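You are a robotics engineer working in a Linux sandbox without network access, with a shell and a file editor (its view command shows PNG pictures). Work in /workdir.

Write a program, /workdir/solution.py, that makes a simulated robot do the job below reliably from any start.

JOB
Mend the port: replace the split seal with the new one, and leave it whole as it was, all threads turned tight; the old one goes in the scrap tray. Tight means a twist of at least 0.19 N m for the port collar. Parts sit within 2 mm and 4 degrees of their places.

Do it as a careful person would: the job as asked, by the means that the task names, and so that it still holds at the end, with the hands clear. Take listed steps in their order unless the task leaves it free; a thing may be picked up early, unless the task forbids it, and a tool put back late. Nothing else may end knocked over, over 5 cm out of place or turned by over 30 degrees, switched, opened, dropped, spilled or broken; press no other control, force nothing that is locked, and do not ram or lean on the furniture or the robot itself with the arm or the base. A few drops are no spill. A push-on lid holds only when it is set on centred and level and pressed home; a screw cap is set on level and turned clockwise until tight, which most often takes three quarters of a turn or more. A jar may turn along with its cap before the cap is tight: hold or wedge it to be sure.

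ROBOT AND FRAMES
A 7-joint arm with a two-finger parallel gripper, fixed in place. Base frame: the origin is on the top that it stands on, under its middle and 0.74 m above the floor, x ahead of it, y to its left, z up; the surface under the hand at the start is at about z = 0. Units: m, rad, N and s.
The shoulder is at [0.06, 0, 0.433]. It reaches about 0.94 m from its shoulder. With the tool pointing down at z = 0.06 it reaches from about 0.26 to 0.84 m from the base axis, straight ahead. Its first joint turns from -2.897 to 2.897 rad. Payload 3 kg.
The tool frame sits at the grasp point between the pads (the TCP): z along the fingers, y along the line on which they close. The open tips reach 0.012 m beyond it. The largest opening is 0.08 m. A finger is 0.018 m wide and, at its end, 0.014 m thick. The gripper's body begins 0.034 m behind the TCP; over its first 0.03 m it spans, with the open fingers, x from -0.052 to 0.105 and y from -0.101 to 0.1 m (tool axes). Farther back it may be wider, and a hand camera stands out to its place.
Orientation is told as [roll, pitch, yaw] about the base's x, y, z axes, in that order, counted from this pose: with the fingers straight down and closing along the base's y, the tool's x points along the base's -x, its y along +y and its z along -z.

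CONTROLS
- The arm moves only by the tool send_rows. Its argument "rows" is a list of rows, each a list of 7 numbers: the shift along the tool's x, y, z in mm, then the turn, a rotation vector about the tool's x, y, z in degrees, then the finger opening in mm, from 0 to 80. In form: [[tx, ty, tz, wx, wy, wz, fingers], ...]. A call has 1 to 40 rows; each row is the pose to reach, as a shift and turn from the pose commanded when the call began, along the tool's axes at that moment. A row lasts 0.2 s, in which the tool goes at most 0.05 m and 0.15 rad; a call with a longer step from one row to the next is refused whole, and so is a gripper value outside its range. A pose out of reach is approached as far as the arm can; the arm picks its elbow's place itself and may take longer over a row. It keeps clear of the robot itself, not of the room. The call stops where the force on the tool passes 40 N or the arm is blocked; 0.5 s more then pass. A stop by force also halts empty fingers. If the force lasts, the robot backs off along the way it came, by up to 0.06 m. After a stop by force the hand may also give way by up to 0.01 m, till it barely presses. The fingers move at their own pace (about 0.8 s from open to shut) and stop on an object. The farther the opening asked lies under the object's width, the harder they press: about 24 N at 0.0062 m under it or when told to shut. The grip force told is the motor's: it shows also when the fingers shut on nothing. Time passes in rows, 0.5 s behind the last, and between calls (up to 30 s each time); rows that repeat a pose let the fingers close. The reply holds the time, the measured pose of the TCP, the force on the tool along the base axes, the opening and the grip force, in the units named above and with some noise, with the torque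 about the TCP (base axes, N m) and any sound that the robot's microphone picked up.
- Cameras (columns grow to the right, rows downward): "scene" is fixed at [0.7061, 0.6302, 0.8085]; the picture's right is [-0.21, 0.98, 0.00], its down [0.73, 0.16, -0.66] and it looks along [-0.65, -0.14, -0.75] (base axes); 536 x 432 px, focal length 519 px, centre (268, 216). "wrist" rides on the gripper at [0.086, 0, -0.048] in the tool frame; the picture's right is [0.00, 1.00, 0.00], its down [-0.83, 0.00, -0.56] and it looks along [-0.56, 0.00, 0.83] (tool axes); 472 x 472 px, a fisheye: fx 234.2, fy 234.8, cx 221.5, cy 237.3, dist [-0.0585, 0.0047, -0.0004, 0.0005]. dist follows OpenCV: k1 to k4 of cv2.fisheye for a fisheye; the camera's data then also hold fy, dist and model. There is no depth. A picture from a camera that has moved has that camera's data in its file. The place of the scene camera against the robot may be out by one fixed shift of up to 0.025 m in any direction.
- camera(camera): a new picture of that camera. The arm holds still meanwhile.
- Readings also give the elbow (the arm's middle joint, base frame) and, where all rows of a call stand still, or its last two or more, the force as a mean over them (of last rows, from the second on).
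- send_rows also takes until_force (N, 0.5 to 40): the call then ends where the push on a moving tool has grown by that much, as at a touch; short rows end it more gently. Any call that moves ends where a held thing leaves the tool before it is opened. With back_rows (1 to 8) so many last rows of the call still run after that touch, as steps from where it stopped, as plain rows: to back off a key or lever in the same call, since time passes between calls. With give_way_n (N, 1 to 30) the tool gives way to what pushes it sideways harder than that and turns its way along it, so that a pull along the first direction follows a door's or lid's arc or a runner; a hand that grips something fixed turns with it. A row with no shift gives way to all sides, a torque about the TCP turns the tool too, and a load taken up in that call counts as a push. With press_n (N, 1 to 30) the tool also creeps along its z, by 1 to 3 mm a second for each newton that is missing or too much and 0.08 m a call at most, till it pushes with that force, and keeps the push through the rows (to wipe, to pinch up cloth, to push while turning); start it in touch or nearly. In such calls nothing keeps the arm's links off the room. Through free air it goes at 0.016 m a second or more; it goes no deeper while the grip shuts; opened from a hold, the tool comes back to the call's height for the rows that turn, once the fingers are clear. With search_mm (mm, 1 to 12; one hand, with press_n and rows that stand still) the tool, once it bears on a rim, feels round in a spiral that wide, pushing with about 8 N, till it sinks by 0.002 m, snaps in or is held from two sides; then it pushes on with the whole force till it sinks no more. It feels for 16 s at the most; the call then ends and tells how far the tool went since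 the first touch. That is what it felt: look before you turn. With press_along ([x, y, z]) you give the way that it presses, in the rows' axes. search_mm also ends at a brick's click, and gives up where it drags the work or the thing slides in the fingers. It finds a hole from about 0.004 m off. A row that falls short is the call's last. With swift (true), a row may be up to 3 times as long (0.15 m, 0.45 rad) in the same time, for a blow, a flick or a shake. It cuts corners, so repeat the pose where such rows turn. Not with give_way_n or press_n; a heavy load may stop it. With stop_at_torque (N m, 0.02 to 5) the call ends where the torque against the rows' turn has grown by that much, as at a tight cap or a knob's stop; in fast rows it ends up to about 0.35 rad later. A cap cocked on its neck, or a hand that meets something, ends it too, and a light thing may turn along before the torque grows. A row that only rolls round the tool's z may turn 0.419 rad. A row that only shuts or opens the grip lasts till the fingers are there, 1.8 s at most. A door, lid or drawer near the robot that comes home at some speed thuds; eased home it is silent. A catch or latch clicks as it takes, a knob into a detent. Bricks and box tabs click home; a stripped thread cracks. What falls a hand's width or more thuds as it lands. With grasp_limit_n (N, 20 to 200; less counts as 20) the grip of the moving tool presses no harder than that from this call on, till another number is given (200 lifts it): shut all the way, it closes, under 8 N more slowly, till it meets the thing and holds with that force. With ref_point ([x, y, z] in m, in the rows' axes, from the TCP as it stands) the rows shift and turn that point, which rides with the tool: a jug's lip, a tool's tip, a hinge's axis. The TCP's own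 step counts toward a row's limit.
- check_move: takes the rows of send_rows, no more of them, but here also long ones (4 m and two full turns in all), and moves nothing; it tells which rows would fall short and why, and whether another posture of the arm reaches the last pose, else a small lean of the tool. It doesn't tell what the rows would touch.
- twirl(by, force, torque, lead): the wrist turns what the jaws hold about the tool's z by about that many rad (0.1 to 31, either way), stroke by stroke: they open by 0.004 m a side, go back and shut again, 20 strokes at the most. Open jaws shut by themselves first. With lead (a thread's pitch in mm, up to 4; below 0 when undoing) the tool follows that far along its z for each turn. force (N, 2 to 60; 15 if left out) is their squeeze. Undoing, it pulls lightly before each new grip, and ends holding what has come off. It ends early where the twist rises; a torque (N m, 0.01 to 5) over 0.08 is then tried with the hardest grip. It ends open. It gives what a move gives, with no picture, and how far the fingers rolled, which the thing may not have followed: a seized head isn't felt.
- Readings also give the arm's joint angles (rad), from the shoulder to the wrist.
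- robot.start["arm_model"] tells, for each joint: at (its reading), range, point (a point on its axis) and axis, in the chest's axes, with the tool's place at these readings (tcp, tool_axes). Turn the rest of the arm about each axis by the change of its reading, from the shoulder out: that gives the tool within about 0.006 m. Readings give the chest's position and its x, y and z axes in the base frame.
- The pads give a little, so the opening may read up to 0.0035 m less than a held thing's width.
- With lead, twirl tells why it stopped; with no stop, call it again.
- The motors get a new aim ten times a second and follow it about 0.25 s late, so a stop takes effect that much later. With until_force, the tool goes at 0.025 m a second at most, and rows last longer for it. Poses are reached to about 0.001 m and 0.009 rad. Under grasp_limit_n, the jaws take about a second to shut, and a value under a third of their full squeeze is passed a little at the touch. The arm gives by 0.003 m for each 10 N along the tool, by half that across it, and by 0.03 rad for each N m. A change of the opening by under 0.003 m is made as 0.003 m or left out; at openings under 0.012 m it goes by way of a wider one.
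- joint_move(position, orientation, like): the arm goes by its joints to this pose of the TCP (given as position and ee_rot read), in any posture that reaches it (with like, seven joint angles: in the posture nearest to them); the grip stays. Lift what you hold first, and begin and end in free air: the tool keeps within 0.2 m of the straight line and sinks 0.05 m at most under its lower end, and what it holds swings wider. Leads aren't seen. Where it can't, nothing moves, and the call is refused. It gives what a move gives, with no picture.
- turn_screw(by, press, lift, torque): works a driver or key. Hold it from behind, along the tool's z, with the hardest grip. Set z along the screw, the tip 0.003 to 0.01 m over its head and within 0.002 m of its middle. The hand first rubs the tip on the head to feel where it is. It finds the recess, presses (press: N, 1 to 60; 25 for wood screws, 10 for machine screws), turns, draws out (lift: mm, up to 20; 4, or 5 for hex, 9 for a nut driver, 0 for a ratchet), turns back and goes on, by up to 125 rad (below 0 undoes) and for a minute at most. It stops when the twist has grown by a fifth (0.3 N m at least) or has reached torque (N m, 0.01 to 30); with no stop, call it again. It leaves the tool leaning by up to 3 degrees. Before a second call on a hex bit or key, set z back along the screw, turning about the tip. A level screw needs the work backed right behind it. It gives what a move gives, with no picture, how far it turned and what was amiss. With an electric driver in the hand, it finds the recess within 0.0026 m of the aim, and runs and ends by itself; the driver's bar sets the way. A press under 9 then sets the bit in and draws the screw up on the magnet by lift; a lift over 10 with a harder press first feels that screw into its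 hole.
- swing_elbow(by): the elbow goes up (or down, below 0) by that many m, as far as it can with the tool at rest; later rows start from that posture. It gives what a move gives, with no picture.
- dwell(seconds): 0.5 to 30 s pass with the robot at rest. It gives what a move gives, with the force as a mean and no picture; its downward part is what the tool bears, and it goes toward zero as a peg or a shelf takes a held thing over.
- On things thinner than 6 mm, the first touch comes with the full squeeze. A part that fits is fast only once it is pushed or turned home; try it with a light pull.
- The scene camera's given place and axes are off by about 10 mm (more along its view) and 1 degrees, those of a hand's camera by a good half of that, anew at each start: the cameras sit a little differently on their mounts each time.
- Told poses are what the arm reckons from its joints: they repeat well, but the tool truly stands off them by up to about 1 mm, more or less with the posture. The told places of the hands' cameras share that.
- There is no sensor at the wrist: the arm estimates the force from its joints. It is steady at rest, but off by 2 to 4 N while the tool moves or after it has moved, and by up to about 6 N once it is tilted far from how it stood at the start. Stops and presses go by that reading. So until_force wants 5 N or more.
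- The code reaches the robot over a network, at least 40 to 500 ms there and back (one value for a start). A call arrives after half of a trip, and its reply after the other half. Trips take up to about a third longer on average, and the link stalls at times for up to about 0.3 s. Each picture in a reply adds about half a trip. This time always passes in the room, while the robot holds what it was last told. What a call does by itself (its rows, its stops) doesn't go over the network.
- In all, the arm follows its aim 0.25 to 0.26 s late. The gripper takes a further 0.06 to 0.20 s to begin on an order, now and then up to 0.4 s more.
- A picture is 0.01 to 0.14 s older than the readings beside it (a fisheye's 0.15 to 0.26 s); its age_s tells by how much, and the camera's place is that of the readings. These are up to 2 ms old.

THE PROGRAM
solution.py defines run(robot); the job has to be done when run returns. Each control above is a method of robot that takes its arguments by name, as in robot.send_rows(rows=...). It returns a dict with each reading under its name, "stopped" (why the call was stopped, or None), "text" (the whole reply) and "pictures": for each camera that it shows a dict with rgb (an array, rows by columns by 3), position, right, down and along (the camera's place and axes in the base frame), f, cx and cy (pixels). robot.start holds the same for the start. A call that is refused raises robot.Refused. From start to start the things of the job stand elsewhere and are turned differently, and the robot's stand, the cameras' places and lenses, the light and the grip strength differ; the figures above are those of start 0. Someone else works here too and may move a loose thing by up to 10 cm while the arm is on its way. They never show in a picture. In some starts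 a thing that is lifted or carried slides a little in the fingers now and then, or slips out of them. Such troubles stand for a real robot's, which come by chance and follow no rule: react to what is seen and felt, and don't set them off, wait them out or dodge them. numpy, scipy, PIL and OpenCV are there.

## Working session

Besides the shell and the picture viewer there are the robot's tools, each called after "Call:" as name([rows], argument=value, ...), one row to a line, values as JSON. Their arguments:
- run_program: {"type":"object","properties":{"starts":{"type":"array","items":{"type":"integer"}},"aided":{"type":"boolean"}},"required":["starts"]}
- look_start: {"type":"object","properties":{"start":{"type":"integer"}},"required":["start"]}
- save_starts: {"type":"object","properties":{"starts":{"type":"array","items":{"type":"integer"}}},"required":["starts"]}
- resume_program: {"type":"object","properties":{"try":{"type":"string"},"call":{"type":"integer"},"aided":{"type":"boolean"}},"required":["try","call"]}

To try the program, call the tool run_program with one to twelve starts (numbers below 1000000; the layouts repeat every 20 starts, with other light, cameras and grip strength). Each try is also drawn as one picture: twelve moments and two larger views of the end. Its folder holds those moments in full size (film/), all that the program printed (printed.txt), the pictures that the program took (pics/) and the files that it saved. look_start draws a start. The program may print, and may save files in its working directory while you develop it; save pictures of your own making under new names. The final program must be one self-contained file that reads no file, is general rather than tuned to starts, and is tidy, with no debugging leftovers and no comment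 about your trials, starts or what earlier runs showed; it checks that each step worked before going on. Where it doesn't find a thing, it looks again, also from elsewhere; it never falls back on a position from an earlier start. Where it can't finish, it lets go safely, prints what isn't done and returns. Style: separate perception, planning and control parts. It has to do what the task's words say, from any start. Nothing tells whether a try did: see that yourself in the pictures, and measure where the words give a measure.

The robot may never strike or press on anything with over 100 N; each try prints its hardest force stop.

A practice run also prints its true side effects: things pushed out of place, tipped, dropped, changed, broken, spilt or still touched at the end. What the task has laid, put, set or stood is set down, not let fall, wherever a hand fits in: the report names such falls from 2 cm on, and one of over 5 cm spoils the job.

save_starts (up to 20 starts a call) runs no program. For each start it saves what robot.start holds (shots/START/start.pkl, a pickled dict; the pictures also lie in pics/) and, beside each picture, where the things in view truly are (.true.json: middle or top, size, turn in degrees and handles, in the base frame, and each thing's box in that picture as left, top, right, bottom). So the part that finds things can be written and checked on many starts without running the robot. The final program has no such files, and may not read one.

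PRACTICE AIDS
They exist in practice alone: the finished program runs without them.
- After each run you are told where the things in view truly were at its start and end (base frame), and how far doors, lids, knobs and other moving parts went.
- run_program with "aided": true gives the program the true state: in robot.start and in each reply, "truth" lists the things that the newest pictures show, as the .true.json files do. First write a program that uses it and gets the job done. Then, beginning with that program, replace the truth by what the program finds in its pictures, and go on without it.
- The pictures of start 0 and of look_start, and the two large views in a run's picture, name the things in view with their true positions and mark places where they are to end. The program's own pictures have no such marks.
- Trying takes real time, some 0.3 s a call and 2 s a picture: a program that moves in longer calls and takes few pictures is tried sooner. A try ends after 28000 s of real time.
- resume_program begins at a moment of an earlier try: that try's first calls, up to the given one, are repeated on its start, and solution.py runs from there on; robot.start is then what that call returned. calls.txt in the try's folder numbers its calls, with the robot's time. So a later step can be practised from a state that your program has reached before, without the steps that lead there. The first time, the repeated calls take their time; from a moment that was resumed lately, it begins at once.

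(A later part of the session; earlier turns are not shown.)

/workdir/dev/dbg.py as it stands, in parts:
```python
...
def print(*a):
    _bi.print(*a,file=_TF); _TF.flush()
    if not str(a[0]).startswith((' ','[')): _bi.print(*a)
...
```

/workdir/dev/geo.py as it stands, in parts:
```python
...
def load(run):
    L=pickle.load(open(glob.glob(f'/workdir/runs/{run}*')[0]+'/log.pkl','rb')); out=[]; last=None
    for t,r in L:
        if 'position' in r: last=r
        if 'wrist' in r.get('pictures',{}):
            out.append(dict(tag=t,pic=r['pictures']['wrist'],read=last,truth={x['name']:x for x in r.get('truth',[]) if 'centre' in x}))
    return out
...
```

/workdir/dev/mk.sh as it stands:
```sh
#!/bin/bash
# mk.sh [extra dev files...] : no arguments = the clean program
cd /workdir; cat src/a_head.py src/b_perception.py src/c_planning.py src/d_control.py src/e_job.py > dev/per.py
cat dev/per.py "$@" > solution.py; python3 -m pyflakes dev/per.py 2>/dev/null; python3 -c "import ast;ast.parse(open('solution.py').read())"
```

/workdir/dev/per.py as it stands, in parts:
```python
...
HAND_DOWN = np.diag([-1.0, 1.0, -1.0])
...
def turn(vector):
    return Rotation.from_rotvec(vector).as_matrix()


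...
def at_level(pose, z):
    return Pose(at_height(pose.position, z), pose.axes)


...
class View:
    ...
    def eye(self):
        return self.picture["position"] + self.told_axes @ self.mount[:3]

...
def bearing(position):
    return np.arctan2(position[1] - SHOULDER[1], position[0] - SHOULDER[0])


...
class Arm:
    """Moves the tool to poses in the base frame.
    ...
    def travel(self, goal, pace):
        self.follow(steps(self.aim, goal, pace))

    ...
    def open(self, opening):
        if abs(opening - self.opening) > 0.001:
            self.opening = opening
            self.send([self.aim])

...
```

Call:
run_program(starts=[217,70,2311,2378,2020,2237,2318,2158], aided=true)

```text
start 217: the program crashed; ended at 60 s after 72 calls; force stops 0; side effects: none; picture: runs/061_start217/film.png
truly, at the start (base frame, m): new seal middle [0.083, 0.39, 0.012], turned 71.0 degrees; port window middle [0.163, 0.573, 0.076], turned 45.0 degrees; silver pressure ring middle [0.163, 0.573, 0.085], turned 45.0 degrees; port collar middle [0.163, 0.573, 0.076], turned 45.0 degrees; scrap tray top [0.322, 0.697, 0.012], turned 45.0 degrees
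truly, at the end (base frame, m): new seal middle [0.083, 0.39, 0.012], turned 71.0 degrees; port window middle [0.163, 0.573, 0.076], turned 45.0 degrees; silver pressure ring middle [0.163, 0.573, 0.085], turned 45.0 degrees; port collar middle [0.163, 0.573, 0.076], turned 45.0 degrees; scrap tray top [0.322, 0.697, 0.012], turned 45.0 degrees
Trying again: a move was refused (it found no way there; nothing moved).
Trying again: a move was refused (it found no way there; nothing moved).
Trying again: a move was refused (it found no way there; nothing moved).
Trying again: a move was refused (it found no way there; nothing moved).
Trying again: a move was refused (it found no way there; nothing moved).
Trying again: a move was refused (it found no way there; nothing moved).
Trying again: a move was refused (it found no way there; nothing moved).
Trying again: a move was refused (it found no way there; nothing moved).
Trying again: a move was refused (it found no way there; nothing moved).
Trying again: a move was refused (it found no way there; nothing moved).
Trying again: a move was refused (it found no way there; nothing moved).
Trying again: a move was refused (it found no way there; nothing moved).
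Traceback (most recent call last):
  File "solution.py", line 1729, in run
    job.persist(job.get_bearings); print('bearings ok',np.array(arm.reading['joint angles']),'t%.0f'%arm.reading['time_s'])
    ~~~~~~~~~~~^^^^^^^^^^^^^^^^^^
  File "solution.py", line 1219, in persist
    raise Unfinished("a step failed again and again")
<run_path>.Unfinished: a step failed again and again

start 70: the program crashed; ended at 57 s after 74 calls; force stops 0; side effects: none; picture: runs/061_start70/film.png
truly, at the start (base frame, m): new seal middle [0.009, 0.336, 0.012], turned -180.0 degrees; port window middle [0.163, 0.431, 0.076], turned 45.0 degrees; silver pressure ring middle [0.163, 0.431, 0.085], turned 45.0 degrees; port collar middle [0.163, 0.431, 0.076], turned 45.0 degrees; scrap tray top [0.322, 0.555, 0.012], turned 45.0 degrees; housing port leaflet middle [-0.005, 0.662, 0.133], turned 48.0 degrees; teal dive housing middle [0.163, 0.431, 0.039], turned 45.0 degrees; housing repair board middle [0.159, 0.435, 0.008], turned 45.0 degrees
truly, at the end (base frame, m): new seal middle [0.009, 0.336, 0.012], turned -180.0 degrees; port window middle [0.163, 0.431, 0.076], turned 45.0 degrees; silver pressure ring middle [0.163, 0.431, 0.085], turned 45.0 degrees; port collar middle [0.163, 0.431, 0.076], turned 45.0 degrees; scrap tray top [0.322, 0.555, 0.012], turned 45.0 degrees; housing port leaflet middle [-0.005, 0.662, 0.133], turned 48.0 degrees
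Trying again: a move was refused (it found no way there; nothing moved).
 jm [ 0.5   0.02  1.58  2.41 -0.04  0.73 -0.76] [-0.18  0.43  0.31] t13.4
Trying again: a move was refused (it found no way there; nothing moved).
Trying again: a move was refused (it found no way there; nothing moved).
Trying again: a move was refused (it found no way there; nothing moved).
Trying again: a move was refused (it found no way there; nothing moved).
Trying again: a move was refused (it found no way there; nothing moved).
Trying again: a move was refused (it found no way there; nothing moved).
Trying again: a move was refused (it found no way there; nothing moved).
Trying again: a move was refused (it found no way there; nothing moved).
Trying again: a move was refused (it found no way there; nothing moved).
Trying again: a move was refused (it found no way there; nothing moved).
Trying again: a move was refused (it found no way there; nothing moved).
Traceback (most recent call last):
  File "solution.py", line 1729, in run
    job.persist(job.get_bearings); print('bearings ok',np.array(arm.reading['joint angles']),'t%.0f'%arm.reading['time_s'])
    ~~~~~~~~~~~^^^^^^^^^^^^^^^^^^
  File "solution.py", line 1219, in persist
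    raise Unfinished("a step failed again and again")
<run_path>.Unfinished: a step failed again and again

start 2311: the program crashed; ended at 61 s after 72 calls; force stops 0; side effects: none; picture: runs/061_start2311/film.png
truly, at the start (base frame, m): new seal middle [0.022, 0.354, 0.012], turned 18.0 degrees; port window middle [0.163, 0.573, 0.076], turned 45.0 degrees; silver pressure ring middle [0.163, 0.573, 0.085], turned 45.0 degrees; port collar middle [0.163, 0.573, 0.076], turned 45.0 degrees; scrap tray top [0.322, 0.697, 0.012], turned 45.0 degrees
truly, at the end (base frame, m): new seal middle [0.022, 0.354, 0.012], turned 18.0 degrees; port window middle [0.163, 0.573, 0.076], turned 45.0 degrees; silver pressure ring middle [0.163, 0.573, 0.085], turned 45.0 degrees; port collar middle [0.163, 0.573, 0.076], turned 45.0 degrees; scrap tray top [0.322, 0.697, 0.012], turned 45.0 degrees
Trying again: a move was refused (it found no way there; nothing moved).
Trying again: a move was refused (it found no way there; nothing moved).
Trying again: a move was refused (it found no way there; nothing moved).
Trying again: a move was refused (it found no way there; nothing moved).
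Trying again: a move was refused (it found no way there; nothing moved).
Trying again: a move was refused (it found no way there; nothing moved).
Trying again: a move was refused (it found no way there; nothing moved).
Trying again: a move was refused (it found no way there; nothing moved).
Trying again: a move was refused (it found no way there; nothing moved).
Trying again: a move was refused (it found no way there; nothing moved).
Trying again: a move was refused (it found no way there; nothing moved).
Trying again: a move was refused (it found no way there; nothing moved).
Traceback (most recent call last):
  File "solution.py", line 1729, in run
    job.persist(job.get_bearings); print('bearings ok',np.array(arm.reading['joint angles']),'t%.0f'%arm.reading['time_s'])
    ~~~~~~~~~~~^^^^^^^^^^^^^^^^^^
  File "solution.py", line 1219, in persist
    raise Unfinished("a step failed again and again")
<run_path>.Unfinished: a step failed again and again

start 2378: the program crashed; ended at 39 s after 73 calls; force stops 0; side effects: none; picture: runs/061_start2378/film.png
truly, at the start (base frame, m): new seal middle [0.058, 0.349, 0.012], turned -165.0 degrees; port window middle [0.127, 0.467, 0.076], turned 45.0 degrees; silver pressure ring middle [0.127, 0.467, 0.085], turned 45.0 degrees; port collar middle [0.127, 0.467, 0.076], turned 45.0 degrees; scrap tray top [0.286, 0.59, 0.012], turned 45.0 degrees; teal dive housing middle [0.127, 0.467, 0.039], turned 45.0 degrees; housing port leaflet middle [-0.03, 0.676, 0.133], turned 48.0 degrees; housing repair board middle [0.124, 0.47, 0.008], turned 45.0 degrees
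truly, at the end (base frame, m): new seal middle [0.058, 0.349, 0.012], turned -165.0 degrees; port window middle [0.127, 0.467, 0.076], turned 45.0 degrees; silver pressure ring middle [0.127, 0.467, 0.085], turned 45.0 degrees; port collar middle [0.127, 0.467, 0.076], turned 45.0 degrees; scrap tray top [0.286, 0.59, 0.012], turned 45.0 degrees; teal dive housing middle [0.127, 0.467, 0.039], turned 45.0 degrees; housing port leaflet middle [-0.03, 0.676, 0.133], turned 48.0 degrees; housing repair board middle [0.124, 0.47, 0.008], turned 45.0 degrees
Trying again: a move was refused (it found no way there; nothing moved).
Trying again: a move was refused (it found no way there; nothing moved).
Trying again: a move was refused (it found no way there; nothing moved).
Trying again: a move was refused (it found no way there; nothing moved).
Trying again: a move was refused (it found no way there; nothing moved).
Trying again: a move was refused (it found no way there; nothing moved).
Trying again: a move was refused (it found no way there; nothing moved).
Trying again: a move was refused (it found no way there; nothing moved).
Trying again: a move was refused (it found no way there; nothing moved).
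Trying again: a move was refused (it found no way there; nothing moved).
Trying again: a move was refused (it found no way there; nothing moved).
Trying again: a move was refused (it found no way there; nothing moved).
Traceback (most recent call last):
  File "solution.py", line 1729, in run
    job.persist(job.get_bearings); print('bearings ok',np.array(arm.reading['joint angles']),'t%.0f'%arm.reading['time_s'])
    ~~~~~~~~~~~^^^^^^^^^^^^^^^^^^
  File "solution.py", line 1219, in persist
    raise Unfinished("a step failed again and again")
<run_path>.Unfinished: a step failed again and again

start 2020: the program crashed; ended at 38 s after 72 calls; force stops 0; side effects: none; picture: runs/061_start2020/film.png
truly, at the start (base frame, m): new seal middle [0.069, 0.367, 0.012], turned -167.0 degrees; port window middle [0.163, 0.573, 0.076], turned 45.0 degrees; port collar middle [0.163, 0.573, 0.076], turned 45.0 degrees; scrap tray top [0.214, 0.469, 0.012], turned 157.0 degrees
truly, at the end (base frame, m): new seal middle [0.069, 0.367, 0.012], turned -167.0 degrees; port window middle [0.163, 0.573, 0.076], turned 45.0 degrees; port collar middle [0.163, 0.573, 0.076], turned 45.0 degrees; scrap tray top [0.214, 0.469, 0.012], turned 157.0 degrees
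Trying again: a move was refused (it found no way there; nothing moved).
Trying again: a move was refused (it found no way there; nothing moved).
Trying again: a move was refused (it found no way there; nothing moved).
Trying again: a move was refused (it found no way there; nothing moved).
Trying again: a move was refused (it found no way there; nothing moved).
Trying again: a move was refused (it found no way there; nothing moved).
Trying again: a move was refused (it found no way there; nothing moved).
Trying again: a move was refused (it found no way there; nothing moved).
Trying again: a move was refused (it found no way there; nothing moved).
Trying again: a move was refused (it found no way there; nothing moved).
Trying again: a move was refused (it found no way there; nothing moved).
Trying again: a move was refused (it found no way there; nothing moved).
Traceback (most recent call last):
  File "solution.py", line 1729, in run
    job.persist(job.get_bearings); print('bearings ok',np.array(arm.reading['joint angles']),'t%.0f'%arm.reading['time_s'])
    ~~~~~~~~~~~^^^^^^^^^^^^^^^^^^
  File "solution.py", line 1219, in persist
    raise Unfinished("a step failed again and again")
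<run_path>.Unfinished: a step failed again and again

start 2237: the program crashed; ended at 59 s after 73 calls; force stops 0; side effects: none; picture: runs/061_start2237/film.png
truly, at the start (base frame, m): new seal middle [0.083, 0.39, 0.012], turned 71.0 degrees; port window middle [0.163, 0.573, 0.076], turned 45.0 degrees; silver pressure ring middle [0.163, 0.573, 0.085], turned 45.0 degrees; port collar middle [0.163, 0.573, 0.076], turned 45.0 degrees; scrap tray top [0.322, 0.697, 0.012], turned 45.0 degrees; teal dive housing middle [0.163, 0.573, 0.039], turned 45.0 degrees; housing repair board middle [0.159, 0.576, 0.008], turned 45.0 degrees
truly, at the end (base frame, m): new seal middle [0.083, 0.39, 0.012], turned 71.0 degrees; port window middle [0.163, 0.573, 0.076], turned 45.0 degrees; silver pressure ring middle [0.163, 0.573, 0.085], turned 45.0 degrees; port collar middle [0.163, 0.573, 0.076], turned 45.0 degrees; scrap tray top [0.322, 0.697, 0.012], turned 45.0 degrees
Trying again: a move was refused (it found no way there; nothing moved).
Trying again: a move was refused (it found no way there; nothing moved).
Trying again: a move was refused (it found no way there; nothing moved).
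Trying again: a move was refused (it found no way there; nothing moved).
Trying again: a move was refused (it found no way there; nothing moved).
Trying again: a move was refused (it found no way there; nothing moved).
Trying again: a move was refused (it found no way there; nothing moved).
Trying again: a move was refused (it found no way there; nothing moved).
Trying again: a move was refused (it found no way there; nothing moved).
Trying again: a move was refused (it found no way there; nothing moved).
Trying again: a move was refused (it found no way there; nothing moved).
Trying again: a move was refused (it found no way there; nothing moved).
Traceback (most recent call last):
  File "solution.py", line 1729, in run
    job.persist(job.get_bearings); print('bearings ok',np.array(arm.reading['joint angles']),'t%.0f'%arm.reading['time_s'])
    ~~~~~~~~~~~^^^^^^^^^^^^^^^^^^
  File "solution.py", line 1219, in persist
    raise Unfinished("a step failed again and again")
<run_path>.Unfinished: a step failed again and again

start 2318: the program crashed; ended at 67 s after 72 calls; force stops 0; side effects: none; picture: runs/061_start2318/film.png
truly, at the start (base frame, m): new seal middle [0.058, 0.349, 0.012], turned -165.0 degrees; port window middle [0.127, 0.467, 0.076], turned 45.0 degrees; silver pressure ring middle [0.127, 0.467, 0.085], turned 45.0 degrees; port collar middle [0.127, 0.467, 0.076], turned 45.0 degrees; scrap tray top [0.286, 0.59, 0.012], turned 45.0 degrees; teal dive housing middle [0.127, 0.467, 0.039], turned 45.0 degrees; housing repair board middle [0.124, 0.47, 0.008], turned 45.0 degrees; housing port leaflet middle [-0.03, 0.676, 0.133], turned 48.0 degrees
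truly, at the end (base frame, m): new seal middle [0.058, 0.349, 0.012], turned -165.0 degrees; port window middle [0.127, 0.467, 0.076], turned 45.0 degrees; silver pressure ring middle [0.127, 0.467, 0.085], turned 45.0 degrees; port collar middle [0.127, 0.467, 0.076], turned 45.0 degrees; scrap tray top [0.286, 0.59, 0.012], turned 45.0 degrees; teal dive housing middle [0.127, 0.467, 0.039], turned 45.0 degrees; housing repair board middle [0.124, 0.47, 0.008], turned 45.0 degrees; housing port leaflet middle [-0.03, 0.676, 0.133], turned 48.0 degrees
Trying again: a move was refused (it found no way there; nothing moved).
Trying again: a move was refused (it found no way there; nothing moved).
Trying again: a move was refused (it found no way there; nothing moved).
Trying again: a move was refused (it found no way there; nothing moved).
Trying again: a move was refused (it found no way there; nothing moved).
Trying again: a move was refused (it found no way there; nothing moved).
Trying again: a move was refused (it found no way there; nothing moved).
Trying again: a move was refused (it found no way there; nothing moved).
Trying again: a move was refused (it found no way there; nothing moved).
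Trying again: a move was refused (it found no way there; nothing moved).
Trying again: a move was refused (it found no way there; nothing moved).
Trying again: a move was refused (it found no way there; nothing moved).
Traceback (most recent call last):
  File "solution.py", line 1729, in run
    job.persist(job.get_bearings); print('bearings ok',np.array(arm.reading['joint angles']),'t%.0f'%arm.reading['time_s'])
    ~~~~~~~~~~~^^^^^^^^^^^^^^^^^^
  File "solution.py", line 1219, in persist
    raise Unfinished("a step failed again and again")
<run_path>.Unfinished: a step failed again and again

start 2158: the program ran to its end; ended at 121 s after 96 calls; force stops 0; side effects: none; picture: runs/061_start2158/film.png
truly, at the start (base frame, m): new seal middle [0.058, 0.349, 0.012], turned -165.0 degrees; port window middle [0.127, 0.467, 0.076], turned 45.0 degrees; silver pressure ring middle [0.127, 0.467, 0.085], turned 45.0 degrees; port collar middle [0.127, 0.467, 0.076], turned 45.0 degrees; scrap tray top [0.286, 0.59, 0.012], turned 45.0 degrees; teal dive housing middle [0.127, 0.467, 0.039], turned 45.0 degrees; housing port leaflet middle [-0.03, 0.676, 0.133], turned 48.0 degrees; housing repair board middle [0.124, 0.47, 0.008], turned 45.0 degrees
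truly, at the end (base frame, m): new seal middle [0.058, 0.349, 0.012], turned -165.0 degrees; port window middle [0.127, 0.467, 0.076], turned 45.0 degrees; silver pressure ring middle [0.127, 0.467, 0.085], turned 45.0 degrees; port collar middle [0.127, 0.467, 0.076], turned 45.0 degrees; scrap tray top [0.286, 0.59, 0.012], turned 45.0 degrees; teal dive housing middle [0.127, 0.467, 0.039], turned 45.0 degrees; housing repair board middle [0.124, 0.47, 0.008], turned 45.0 degrees; housing port leaflet middle [-0.03, 0.676, 0.133], turned 48.0 degrees; scrap tray middle [0.286, 0.59, 0.019], turned 45.0 degrees
bearings ok [ 1.56  0.57  0.19  2.66  0.87 -0.13 -0.2 ] t121
```

```bash
cd /workdir; cat > dev/post.py <<'E'


def run(robot):
    np.set_printoptions(precision=2,suppress=True,linewidth=200)
    M=robot.start['arm_model']; CH=np.array(robot.start['chest position'])
    def fk(q):
        Rm=np.eye(3); t=np.zeros(3)
        for a,p,ax,qi in zip(M['at'],M['point'],M['axis'],q):
            p=np.array(p); r=turn(np.array(ax)*(qi-a)); t=t+Rm@(p-r@p); Rm=Rm@r
        return Rm@np.array(M['tcp'])+t+CH, Rm@np.array(M['tool_axes']).T
    arm=Arm(robot); arm.travel(at_level(arm.aim,0.33),0.03)
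    def go(name,q):
        p,A=fk(q)
        try:
            arm.reading=robot.joint_move(position=p.tolist(),orientation=Rotation.from_matrix(A@HAND_DOWN).as_euler('xyz').tolist(),like=list(map(float,q)))
            print(name,'ok',np.array(arm.reading['joint angles']),'asked',q); return True
        except robot.Refused as e: print(name,'no',end='; '); return False
    q=np.array(arm.reading['joint angles']); b=bearing(arm.aim.position); print(q)
    via=np.array([b-q[2],0,q[2],2.35,0,0.79,-0.785])
    for s in (1.0,0.85,0.7,0.5,0.3,0.1):
        if go('via%.2f'%s,q+s*(via-q)): break
    for g in ([b,-0.14,0,2.52,0,0.76,-0.785],[b,-0.3,0,2.67,0,0.77,-0.785],[b,-0.46,0,2.82,0,0.78,-0.785],[b,0.15,0,2.15,0,0.84,-0.785]):
        if go('std%.2f'%g[1],np.array(g)): break
E
dev/mk.sh dev/post.py
```

```text
(no output)
```

Call:
run_program(starts=[217,2311,2318], aided=true)

```text
start 217: the program ran to its end; ended at 5 s after 11 calls; force stops 0; side effects: none; picture: runs/062_start217/film.png
truly, at the start (base frame, m): new seal middle [0.083, 0.39, 0.012], turned 71.0 degrees; port window middle [0.163, 0.573, 0.076], turned 45.0 degrees; silver pressure ring middle [0.163, 0.573, 0.085], turned 45.0 degrees; port collar middle [0.163, 0.573, 0.076], turned 45.0 degrees; scrap tray top [0.322, 0.697, 0.012], turned 45.0 degrees
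truly, at the end (base frame, m): new seal middle [0.083, 0.39, 0.012], turned 71.0 degrees; port window middle [0.163, 0.573, 0.076], turned 45.0 degrees; silver pressure ring middle [0.163, 0.573, 0.085], turned 45.0 degrees; port collar middle [0.163, 0.573, 0.076], turned 45.0 degrees; scrap tray top [0.322, 0.697, 0.012], turned 45.0 degrees
[ 0.2  -0.95  1.68  1.96  1.01  1.27  1.5 ]
via1.00 no; via0.85 no; via0.70 no; via0.50 no; via0.30 no; via0.10 ok [ 0.22 -0.86  1.67  1.99  0.91  1.23  1.27] asked [ 0.22 -0.86  1.68  2.    0.91  1.22  1.27]
std-0.14 no; std-0.30 no; std-0.46 no; std0.15 no;

start 2311: the program ran to its end; ended at 10 s after 7 calls; force stops 0; side effects: none; picture: runs/062_start2311/film.png
truly, at the start (base frame, m): new seal middle [0.022, 0.354, 0.012], turned 18.0 degrees; port window middle [0.163, 0.573, 0.076], turned 45.0 degrees; silver pressure ring middle [0.163, 0.573, 0.085], turned 45.0 degrees; port collar middle [0.163, 0.573, 0.076], turned 45.0 degrees; scrap tray top [0.322, 0.697, 0.012], turned 45.0 degrees
truly, at the end (base frame, m): new seal middle [0.022, 0.354, 0.012], turned 18.0 degrees; port window middle [0.163, 0.573, 0.076], turned 45.0 degrees; silver pressure ring middle [0.163, 0.573, 0.085], turned 45.0 degrees; port collar middle [0.163, 0.573, 0.076], turned 45.0 degrees; scrap tray top [0.322, 0.697, 0.012], turned 45.0 degrees; housing port leaflet middle [-0.024, 0.745, 0.133], turned 43.0 degrees
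[ 0.38  1.15  1.82  2.52 -1.13  1.36 -3.37]
via1.00 no; via0.85 ok [ 0.35  0.2   1.77  2.37 -0.21  0.89 -1.14] asked [ 0.3   0.17  1.82  2.38 -0.17  0.88 -1.17]
std-0.14 no; std-0.30 no; std-0.46 no; std0.15 ok [ 2.03  0.15  0.07  2.15 -0.01  0.84 -0.78] asked [ 2.11  0.15  0.    2.15  0.    0.84 -0.79]

start 2318: the program ran to its end; ended at 6 s after 11 calls; force stops 0; side effects: none; picture: runs/062_start2318/film.png
truly, at the start (base frame, m): new seal middle [0.058, 0.349, 0.012], turned -165.0 degrees; port window middle [0.127, 0.467, 0.076], turned 45.0 degrees; silver pressure ring middle [0.127, 0.467, 0.085], turned 45.0 degrees; port collar middle [0.127, 0.467, 0.076], turned 45.0 degrees; scrap tray top [0.286, 0.59, 0.012], turned 45.0 degrees; teal dive housing middle [0.127, 0.467, 0.039], turned 45.0 degrees; housing repair board middle [0.124, 0.47, 0.008], turned 45.0 degrees; housing port leaflet middle [-0.03, 0.676, 0.133], turned 48.0 degrees
truly, at the end (base frame, m): new seal middle [0.058, 0.349, 0.012], turned -165.0 degrees; port window middle [0.127, 0.467, 0.076], turned 45.0 degrees; silver pressure ring middle [0.127, 0.467, 0.085], turned 45.0 degrees; port collar middle [0.127, 0.467, 0.076], turned 45.0 degrees; scrap tray top [0.286, 0.59, 0.012], turned 45.0 degrees; teal dive housing middle [0.127, 0.467, 0.039], turned 45.0 degrees; housing repair board middle [0.124, 0.47, 0.008], turned 45.0 degrees; housing port leaflet middle [-0.03, 0.676, 0.133], turned 48.0 degrees
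[ 0.93 -0.9   1.12  2.73  0.89  1.11  1.33]
via1.00 no; via0.85 no; via0.70 no; via0.50 no; via0.30 no; via0.10 ok [ 0.93 -0.8   1.11  2.7   0.8   1.08  1.13] asked [ 0.92 -0.81  1.12  2.7   0.8   1.08  1.12]
std-0.14 no; std-0.30 no; std-0.46 no; std0.15 no;
```

```bash
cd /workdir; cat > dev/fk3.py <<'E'
from fk import *
RG=np.array(M['range'])
def err(q,p0,A0):
    p,A,_=fk(q); return np.r_[p-p0,Rotation.from_matrix(A@A0.T).as_rotvec()]
for q in ([0.14,-0.84,1.81,1.98,0.93,1.12,-0.75],[0.93,-0.9,1.12,2.73,0.89,1.11,1.33]):
    q=np.array(q); p0,A0,_=fk(q); last=None
    for k in range(61):
        J=np.array([(err(q+1e-5*e,p0,A0)-err(q,p0,A0))/1e-5 for e in np.eye(7)]).T
        n=np.linalg.svd(J)[2][-1]; n=n*np.sign(n[1] if last is None else n@last); last=n
        if k%12==0: print(q,'elbow',fk(q)[2][3].round(3).tolist())
        q=q+0.04*n-np.linalg.pinv(J)@err(q,p0,A0)
    print()
E
python dev/fk3.py; python - <<'E'
s=open('/workdir/dev/post.py').read()
i=s.index("    def go(name,q):")
s=s[:i]+'''    def go(q):
        p,A=fk(q)
        try:
            arm.reading=robot.joint_move(position=p.tolist(),orientation=Rotation.from_matrix(A@HAND_DOWN).as_euler('xyz').tolist(),like=list(map(float,q)))
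            return '%.2f'%abs(np.array(arm.reading['joint angles'])-q).max()
        except robot.Refused as e: return 'no'
    q=np.array(arm.reading['joint angles']); b=bearing(arm.aim.position); print(q)
    via=np.array([b-q[2],0,q[2],2.35,0,0.79,-0.785]); std=np.array([b,0,0,2.35,0,0.79,-0.785])
    print([go(q+s*(via-q)) for s in np.linspace(0,1,11)[1:]],np.array(arm.reading['joint angles']))
    print([go(via+s*(std-via)) for s in np.linspace(0,1,11)[1:]],np.array(arm.reading['joint angles']))
'''
open('/workdir/dev/post.py','w').write(s)
E
dev/mk.sh dev/post.py
```

```text
[ 0.14 -0.84  1.81  1.98  0.93  1.12 -0.75] elbow [-0.197, 0.045, 0.629]
[ 0.02 -0.6   2.01  2.01  0.67  0.96 -0.61] elbow [-0.148, 0.07, 0.674]
[-0.19 -0.43  2.26  2.03  0.43  0.87 -0.45] elbow [-0.104, 0.096, 0.699]
[-0.47 -0.33  2.57  2.04  0.24  0.82 -0.33] elbow [-0.07, 0.116, 0.709]
[-0.77 -0.29  2.89  2.05  0.09  0.81 -0.23] elbow [-0.045, 0.131, 0.713]
[-1.09 -0.28  3.22  2.05 -0.03  0.81 -0.15] elbow [-0.023, 0.145, 0.714]

[ 0.93 -0.9   1.12  2.73  0.89  1.11  1.33] elbow [-0.134, -0.136, 0.658]
[ 1.13 -0.68  0.94  2.76  0.66  0.94  1.5 ] elbow [-0.069, -0.117, 0.709]
[ 1.37 -0.54  0.69  2.78  0.44  0.84  1.67] elbow [-0.013, -0.096, 0.736]
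[ 1.64 -0.47  0.4   2.8   0.23  0.79  1.82] elbow [0.033, -0.077, 0.749]
[ 1.92 -0.44  0.1   2.8   0.04  0.77  1.97] elbow [0.072, -0.059, 0.754]
[ 2.2  -0.44 -0.21  2.8  -0.15  0.78  2.1 ] elbow [0.111, -0.041, 0.753]
```

Call:
run_program(starts=[217,2311,2318], aided=true)

```text
start 217: the program ran to its end; ended at 8 s after 21 calls; force stops 0; side effects: none; picture: runs/063_start217/film.png
truly, at the start (base frame, m): new seal middle [0.083, 0.39, 0.012], turned 71.0 degrees; port window middle [0.163, 0.573, 0.076], turned 45.0 degrees; silver pressure ring middle [0.163, 0.573, 0.085], turned 45.0 degrees; port collar middle [0.163, 0.573, 0.076], turned 45.0 degrees; scrap tray top [0.322, 0.697, 0.012], turned 45.0 degrees
truly, at the end (base frame, m): new seal middle [0.083, 0.39, 0.012], turned 71.0 degrees; port window middle [0.163, 0.573, 0.076], turned 45.0 degrees; silver pressure ring middle [0.163, 0.573, 0.085], turned 45.0 degrees; port collar middle [0.163, 0.573, 0.076], turned 45.0 degrees; scrap tray top [0.322, 0.697, 0.012], turned 45.0 degrees
[ 0.2  -0.95  1.68  1.96  1.01  1.27  1.5 ]
['0.01', 'no', 'no', 'no', 'no', 'no', 'no', 'no', 'no', 'no'] [ 0.23 -0.86  1.67  2.    0.92  1.22  1.27]
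['no', 'no', 'no', 'no', 'no', 'no', 'no', 'no', 'no', 'no'] [ 0.23 -0.86  1.67  2.    0.92  1.22  1.27]

start 2311: the program ran to its end; ended at 17 s after 21 calls; force stops 0; side effects: none; picture: runs/063_start2311/film.png
truly, at the start (base frame, m): new seal middle [0.022, 0.354, 0.012], turned 18.0 degrees; port window middle [0.163, 0.573, 0.076], turned 45.0 degrees; silver pressure ring middle [0.163, 0.573, 0.085], turned 45.0 degrees; port collar middle [0.163, 0.573, 0.076], turned 45.0 degrees; scrap tray top [0.322, 0.697, 0.012], turned 45.0 degrees
truly, at the end (base frame, m): new seal middle [0.022, 0.354, 0.012], turned 18.0 degrees; port window middle [0.163, 0.573, 0.076], turned 45.0 degrees; silver pressure ring middle [0.163, 0.573, 0.085], turned 45.0 degrees; port collar middle [0.163, 0.573, 0.076], turned 45.0 degrees; scrap tray top [0.322, 0.697, 0.012], turned 45.0 degrees; housing port leaflet middle [-0.024, 0.745, 0.133], turned 43.0 degrees
[ 0.38  1.15  1.82  2.52 -1.13  1.36 -3.37]
['0.01', '0.01', '0.01', '0.02', '0.02', '0.03', '0.04', '0.03', '0.05', 'no'] [ 0.35  0.15  1.77  2.37 -0.15  0.85 -1.01]
['no', 'no', 'no', 'no', 'no', 'no', 'no', 'no', 'no', 'no'] [ 0.35  0.15  1.77  2.37 -0.15  0.85 -1.01]

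start 2318: the program ran to its end; ended at 10 s after 21 calls; force stops 0; side effects: none; picture: runs/063_start2318/film.png
truly, at the start (base frame, m): new seal middle [0.058, 0.349, 0.012], turned -165.0 degrees; port window middle [0.127, 0.467, 0.076], turned 45.0 degrees; silver pressure ring middle [0.127, 0.467, 0.085], turned 45.0 degrees; port collar middle [0.127, 0.467, 0.076], turned 45.0 degrees; scrap tray top [0.286, 0.59, 0.012], turned 45.0 degrees; teal dive housing middle [0.127, 0.467, 0.039], turned 45.0 degrees; housing repair board middle [0.124, 0.47, 0.008], turned 45.0 degrees; housing port leaflet middle [-0.03, 0.676, 0.133], turned 48.0 degrees
truly, at the end (base frame, m): new seal middle [0.058, 0.349, 0.012], turned -165.0 degrees; port window middle [0.127, 0.467, 0.076], turned 45.0 degrees; silver pressure ring middle [0.127, 0.467, 0.085], turned 45.0 degrees; port collar middle [0.127, 0.467, 0.076], turned 45.0 degrees; scrap tray top [0.286, 0.59, 0.012], turned 45.0 degrees; teal dive housing middle [0.127, 0.467, 0.039], turned 45.0 degrees; housing repair board middle [0.124, 0.47, 0.008], turned 45.0 degrees; housing port leaflet middle [-0.03, 0.676, 0.133], turned 48.0 degrees
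[ 0.93 -0.9   1.12  2.73  0.89  1.11  1.33]
['0.00', 'no', 'no', 'no', 'no', 'no', 'no', 'no', 'no', 'no'] [ 0.93 -0.8   1.11  2.7   0.8   1.08  1.12]
['no', 'no', 'no', 'no', 'no', 'no', 'no', 'no', 'no', 'no'] [ 0.93 -0.8   1.11  2.7   0.8   1.08  1.12]
```

```bash
cd /workdir; python - <<'E'
import pickle,numpy as np,glob,cv2
np.set_printoptions(precision=2,suppress=True,linewidth=200)
L=pickle.load(open('runs/056_start217/log.pkl','rb'))
for i in (7,11,19):
    r=L[i][1]; print(i,[l[:420] for l in r['text'].split('\n') if l.split(':')[0] not in ('time_s','position','ee_rot','contact_force','moment','finger_gap','grip_force','joint angles','chest position','chest axes')])
print(L[0][1]['pictures']['scene']['position'], L[0][1]['arm_model'].keys())
ims=[]
for s in (2311,2318,2020,2237,2378,2198):
    S=pickle.load(open(f'shots/{s}/start.pkl','rb')); print(s,np.array(S['pictures']['scene']['position']),'elbow',np.array(S['elbow']))
    ims.append(cv2.resize(S['pictures']['scene']['rgb'][:,:,::-1],(402,324)))
cv2.imwrite('dev/v.png',np.vstack([np.hstack(ims[:3]),np.hstack(ims[3:])]))
E
```

```text
7 ['elbow: [-0.1931, 0.0329, 0.6361]', 'out of reach, approached as far as the arm can: row 1']
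11 ['elbow: [-0.243, 0.122, 0.448]', "out of reach, approached as far as the arm can: row 8 (row 8: the arm would meet the robot's body; short by 0.03 m and 0.052 rad)", "joints allow a turn about the tool's z of: [3.491, -1.047]"]
19 ['elbow: [-0.1999, 0.0371, 0.6273]', 'out of reach, approached as far as the arm can: row 1']
[0.46 0.54 0.98] dict_keys(['at', 'range', 'point', 'axis', 'slides', 'tcp', 'tool_axes'])
2311 [0.38 0.43 0.95] elbow [0.29 0.17 0.58]
2318 [ 0.2  -0.07  0.76] elbow [-0.13 -0.13  0.66]
2020 [0.47 0.49 0.97] elbow [-0.2   0.01  0.62]
2237 [0.39 0.44 0.96] elbow [-0.15 -0.11  0.65]
2378 [0.46 0.37 0.89] elbow [0.28 0.17 0.6 ]
2198 [0.32 0.33 0.96] elbow [0.26 0.2  0.61]
```

View /workdir/dev/v.png

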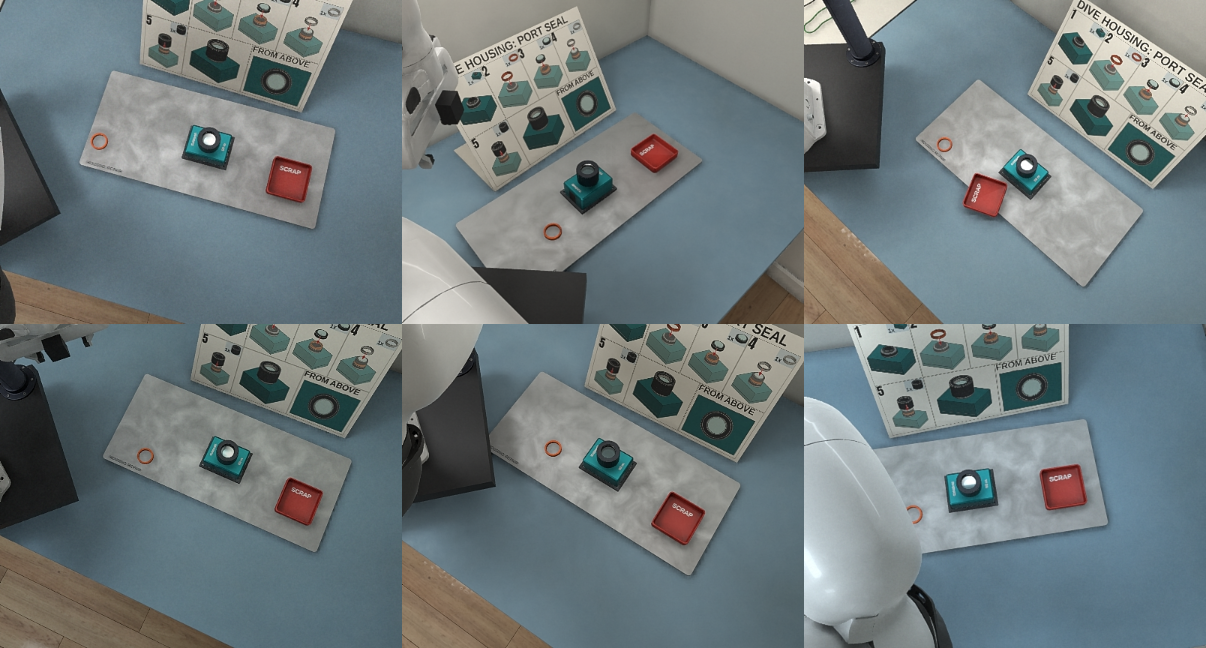

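```bash
cd /workdir && cat dev/mk.sh && wc -l src/*.py && cat src/d_control.py
```

```text
#!/bin/bash
# mk.sh [extra dev files...] : no arguments = the clean program
cd /workdir; cat src/a_head.py src/b_perception.py src/c_planning.py src/d_control.py src/e_job.py > dev/per.py
cat dev/per.py "$@" > solution.py; python3 -m pyflakes dev/per.py 2>/dev/null; python3 -c "import ast;ast.parse(open('solution.py').read())"
  167 src/a_head.py
  356 src/b_perception.py
  475 src/c_planning.py
  165 src/d_control.py
  555 src/e_job.py
 1718 total
# =============================================================================
# Control
# =============================================================================

class Setback(Exception):
    """A step went wrong in a way that is worth another try."""


class Slipped(Setback):
    """The held part left the fingers."""


class Snagged(Setback):
    """The hand did not get to a pose."""

    def __init__(self, reason, pose):
        super().__init__(reason)
        self.pose = pose


class Unfinished(Exception):
    """The job cannot go on."""


class Arm:
    """Moves the tool to poses in the base frame.

    Rows count from the pose last commanded, which the robot does not tell, so
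    `aim` keeps track of it.
    """

    def __init__(self, robot):
        self.robot = robot
        self.reading = robot.start
        self.opening = min(robot.start["finger_gap"], WIDEST)
        self.aim = self.pose

    @property
    def pose(self):
        return Pose(np.array(self.reading["position"], float),
                    Rotation.from_euler("xyz", self.reading["ee_rot"]).as_matrix() @ HAND_DOWN)

    @property
    def gap(self):
        return self.reading["finger_gap"]

    def call(self, control, **arguments):
        """Use one of the robot's controls; returns whether it was stopped."""
        try:
            self.reading = control(**arguments)
        except self.robot.Refused as refusal:
            raise Setback(f"a move was refused ({refusal})") from refusal
        stopped = self.reading["stopped"]
        if stopped:
            self.aim = self.pose
        if "heard: crash" in self.reading["text"]:
            raise Unfinished("something was heard to break")
        if stopped and "left the tool" in stopped:
            raise Slipped("the part slipped out of the fingers")
        return bool(stopped)

    def send(self, poses, **options):
        """Run through the poses, in as many calls as it takes; returns whether it was stopped."""
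        while poses:
            count = sum(turning(self.aim, pose) < 3.1 for pose in poses[:40])
            batch, poses = poses[:count], poses[count:]
            rows = [[*1000 * (pose.position - self.aim.position) @ self.aim.axes,
                     *Rotation.from_matrix(self.aim.axes.T @ pose.axes).as_rotvec(degrees=True), 1000 * self.opening]
                    for pose in batch]
            if self.call(self.robot.send_rows, rows=np.round(rows, 4).tolist(), **options):
                return True
            if "out of reach" in self.reading["text"]:
                self.aim = self.pose
                raise Snagged("a pose was out of reach", batch[-1])
            self.aim = batch[-1]
        return False

    def move(self, goal, pace, spin=0.14, **options):
        """Go to a pose at `pace` and `spin` a row at most; returns whether it was stopped."""
        return self.send(steps(self.aim, goal, pace, spin), **options)

    def follow(self, way):
        """Go through poses in free air.  If the tool does not get to the last, it goes back the way it came."""
        origin = self.aim
        way = [pose for step in zip([origin] + way, way) for pose in steps(*step, 0.047)]
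        goal = way[-1]
        if difference(origin, goal) < 0.001:
            return
        try:
            if self.send(way) or difference(self.pose, goal) > 0.007:
                raise Snagged("the arm was stopped on its way", goal)
        except Snagged as snag:
            self.aim = self.pose
            back = way[:np.argmin([difference(self.aim, pose) for pose in way])][::-1] + [origin]
            self.send(steps(self.aim, back[0], 0.02) + back[1:])
            raise Snagged(str(snag), goal) from snag
        self.aim, = between(goal, self.pose, [1.0 if difference(self.pose, goal) > 0.002 else 0.4])

    def travel(self, goal, pace):
        self.follow(steps(self.aim, goal, pace))

    def feel(self, goal, expected=0.0):
        """Go slowly toward a pose until something is touched; returns how far short the tool stays.

        The force reading is noisy, so a touch more than `expected` short counts only if it comes again.
        """
        short = np.inf
        while self.move(goal, 0.002, until_force=5):
            before, short = short, max(norm(goal.position - self.pose.position), 1e-6)
            if short < expected or before - short < 0.002:
                return short
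        return 0.0

    def press(self, force):
        """From a touch, push on along the fingers very slowly; returns whether the force was met."""
        return self.move(backed(self.aim, -0.0235), 0.0006, until_force=force)

    def untwist(self):
        """Bring an elbow that lies far out to the side round to the top, and the wrist to the middle of its range.

        The way leads through the posture with the upper arm straight up, where its twist leaves the tool at rest.
        """
        twist, angle = self.reading["joint angles"][2], float(bearing(self.aim.position))
        if abs(twist) < 1.0:
            return
        goal = upright(at_height(SHOULDER + PLUMB_REACH * heading(angle), PLUMB_HEIGHT), angle + WRIST_MIDDLE)
        for left in (twist, 0.0):
            if self.call(self.robot.joint_move, position=goal.position.tolist(),
                         orientation=[0.0, 0.0, wrap(angle + WRIST_MIDDLE)],
                         like=[angle - left, 0.0, left, PLUMB_ELBOW, 0.0, PLUMB_WRIST, -WRIST_MIDDLE]):
                raise Setback("the arm was stopped while its elbow came round")
            self.aim = goal

    def raise_elbow(self):
        """Keep the elbow from wandering out to the side, where furniture may be."""
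        for _ in range(2):
            if abs((self.reading["elbow"] - SHOULDER) @ sideways(self.aim.position)) > 0.05 and not leans(self.aim):
                self.call(self.robot.swing_elbow, by=0.3)

    def roll(self, angle, spin, **options):
        """Turn about the vertical as a nut on the port's thread does; returns whether it was stopped."""
        goal = Pose(self.aim.position + angle * THREAD_PITCH / (2 * np.pi) * UP, turn(angle * UP) @ self.aim.axes)
        return self.move(goal, 0.01, spin, **options)

    def open(self, opening):
        if abs(opening - self.opening) > 0.001:
            self.opening = opening
            self.send([self.aim])

    def shut(self, force):
        self.opening = 0.0
        self.send([self.aim] * 2, grasp_limit_n=force)

    def rest(self):
        self.call(self.robot.dwell, seconds=0.5)

    def twist(self):
        """The torque against turning clockwise, as seen from above."""
        return self.reading["moment"][2]

    def picture(self, camera):
        self.rest()
        return self.robot.camera(camera=camera)["pictures"][camera]
```

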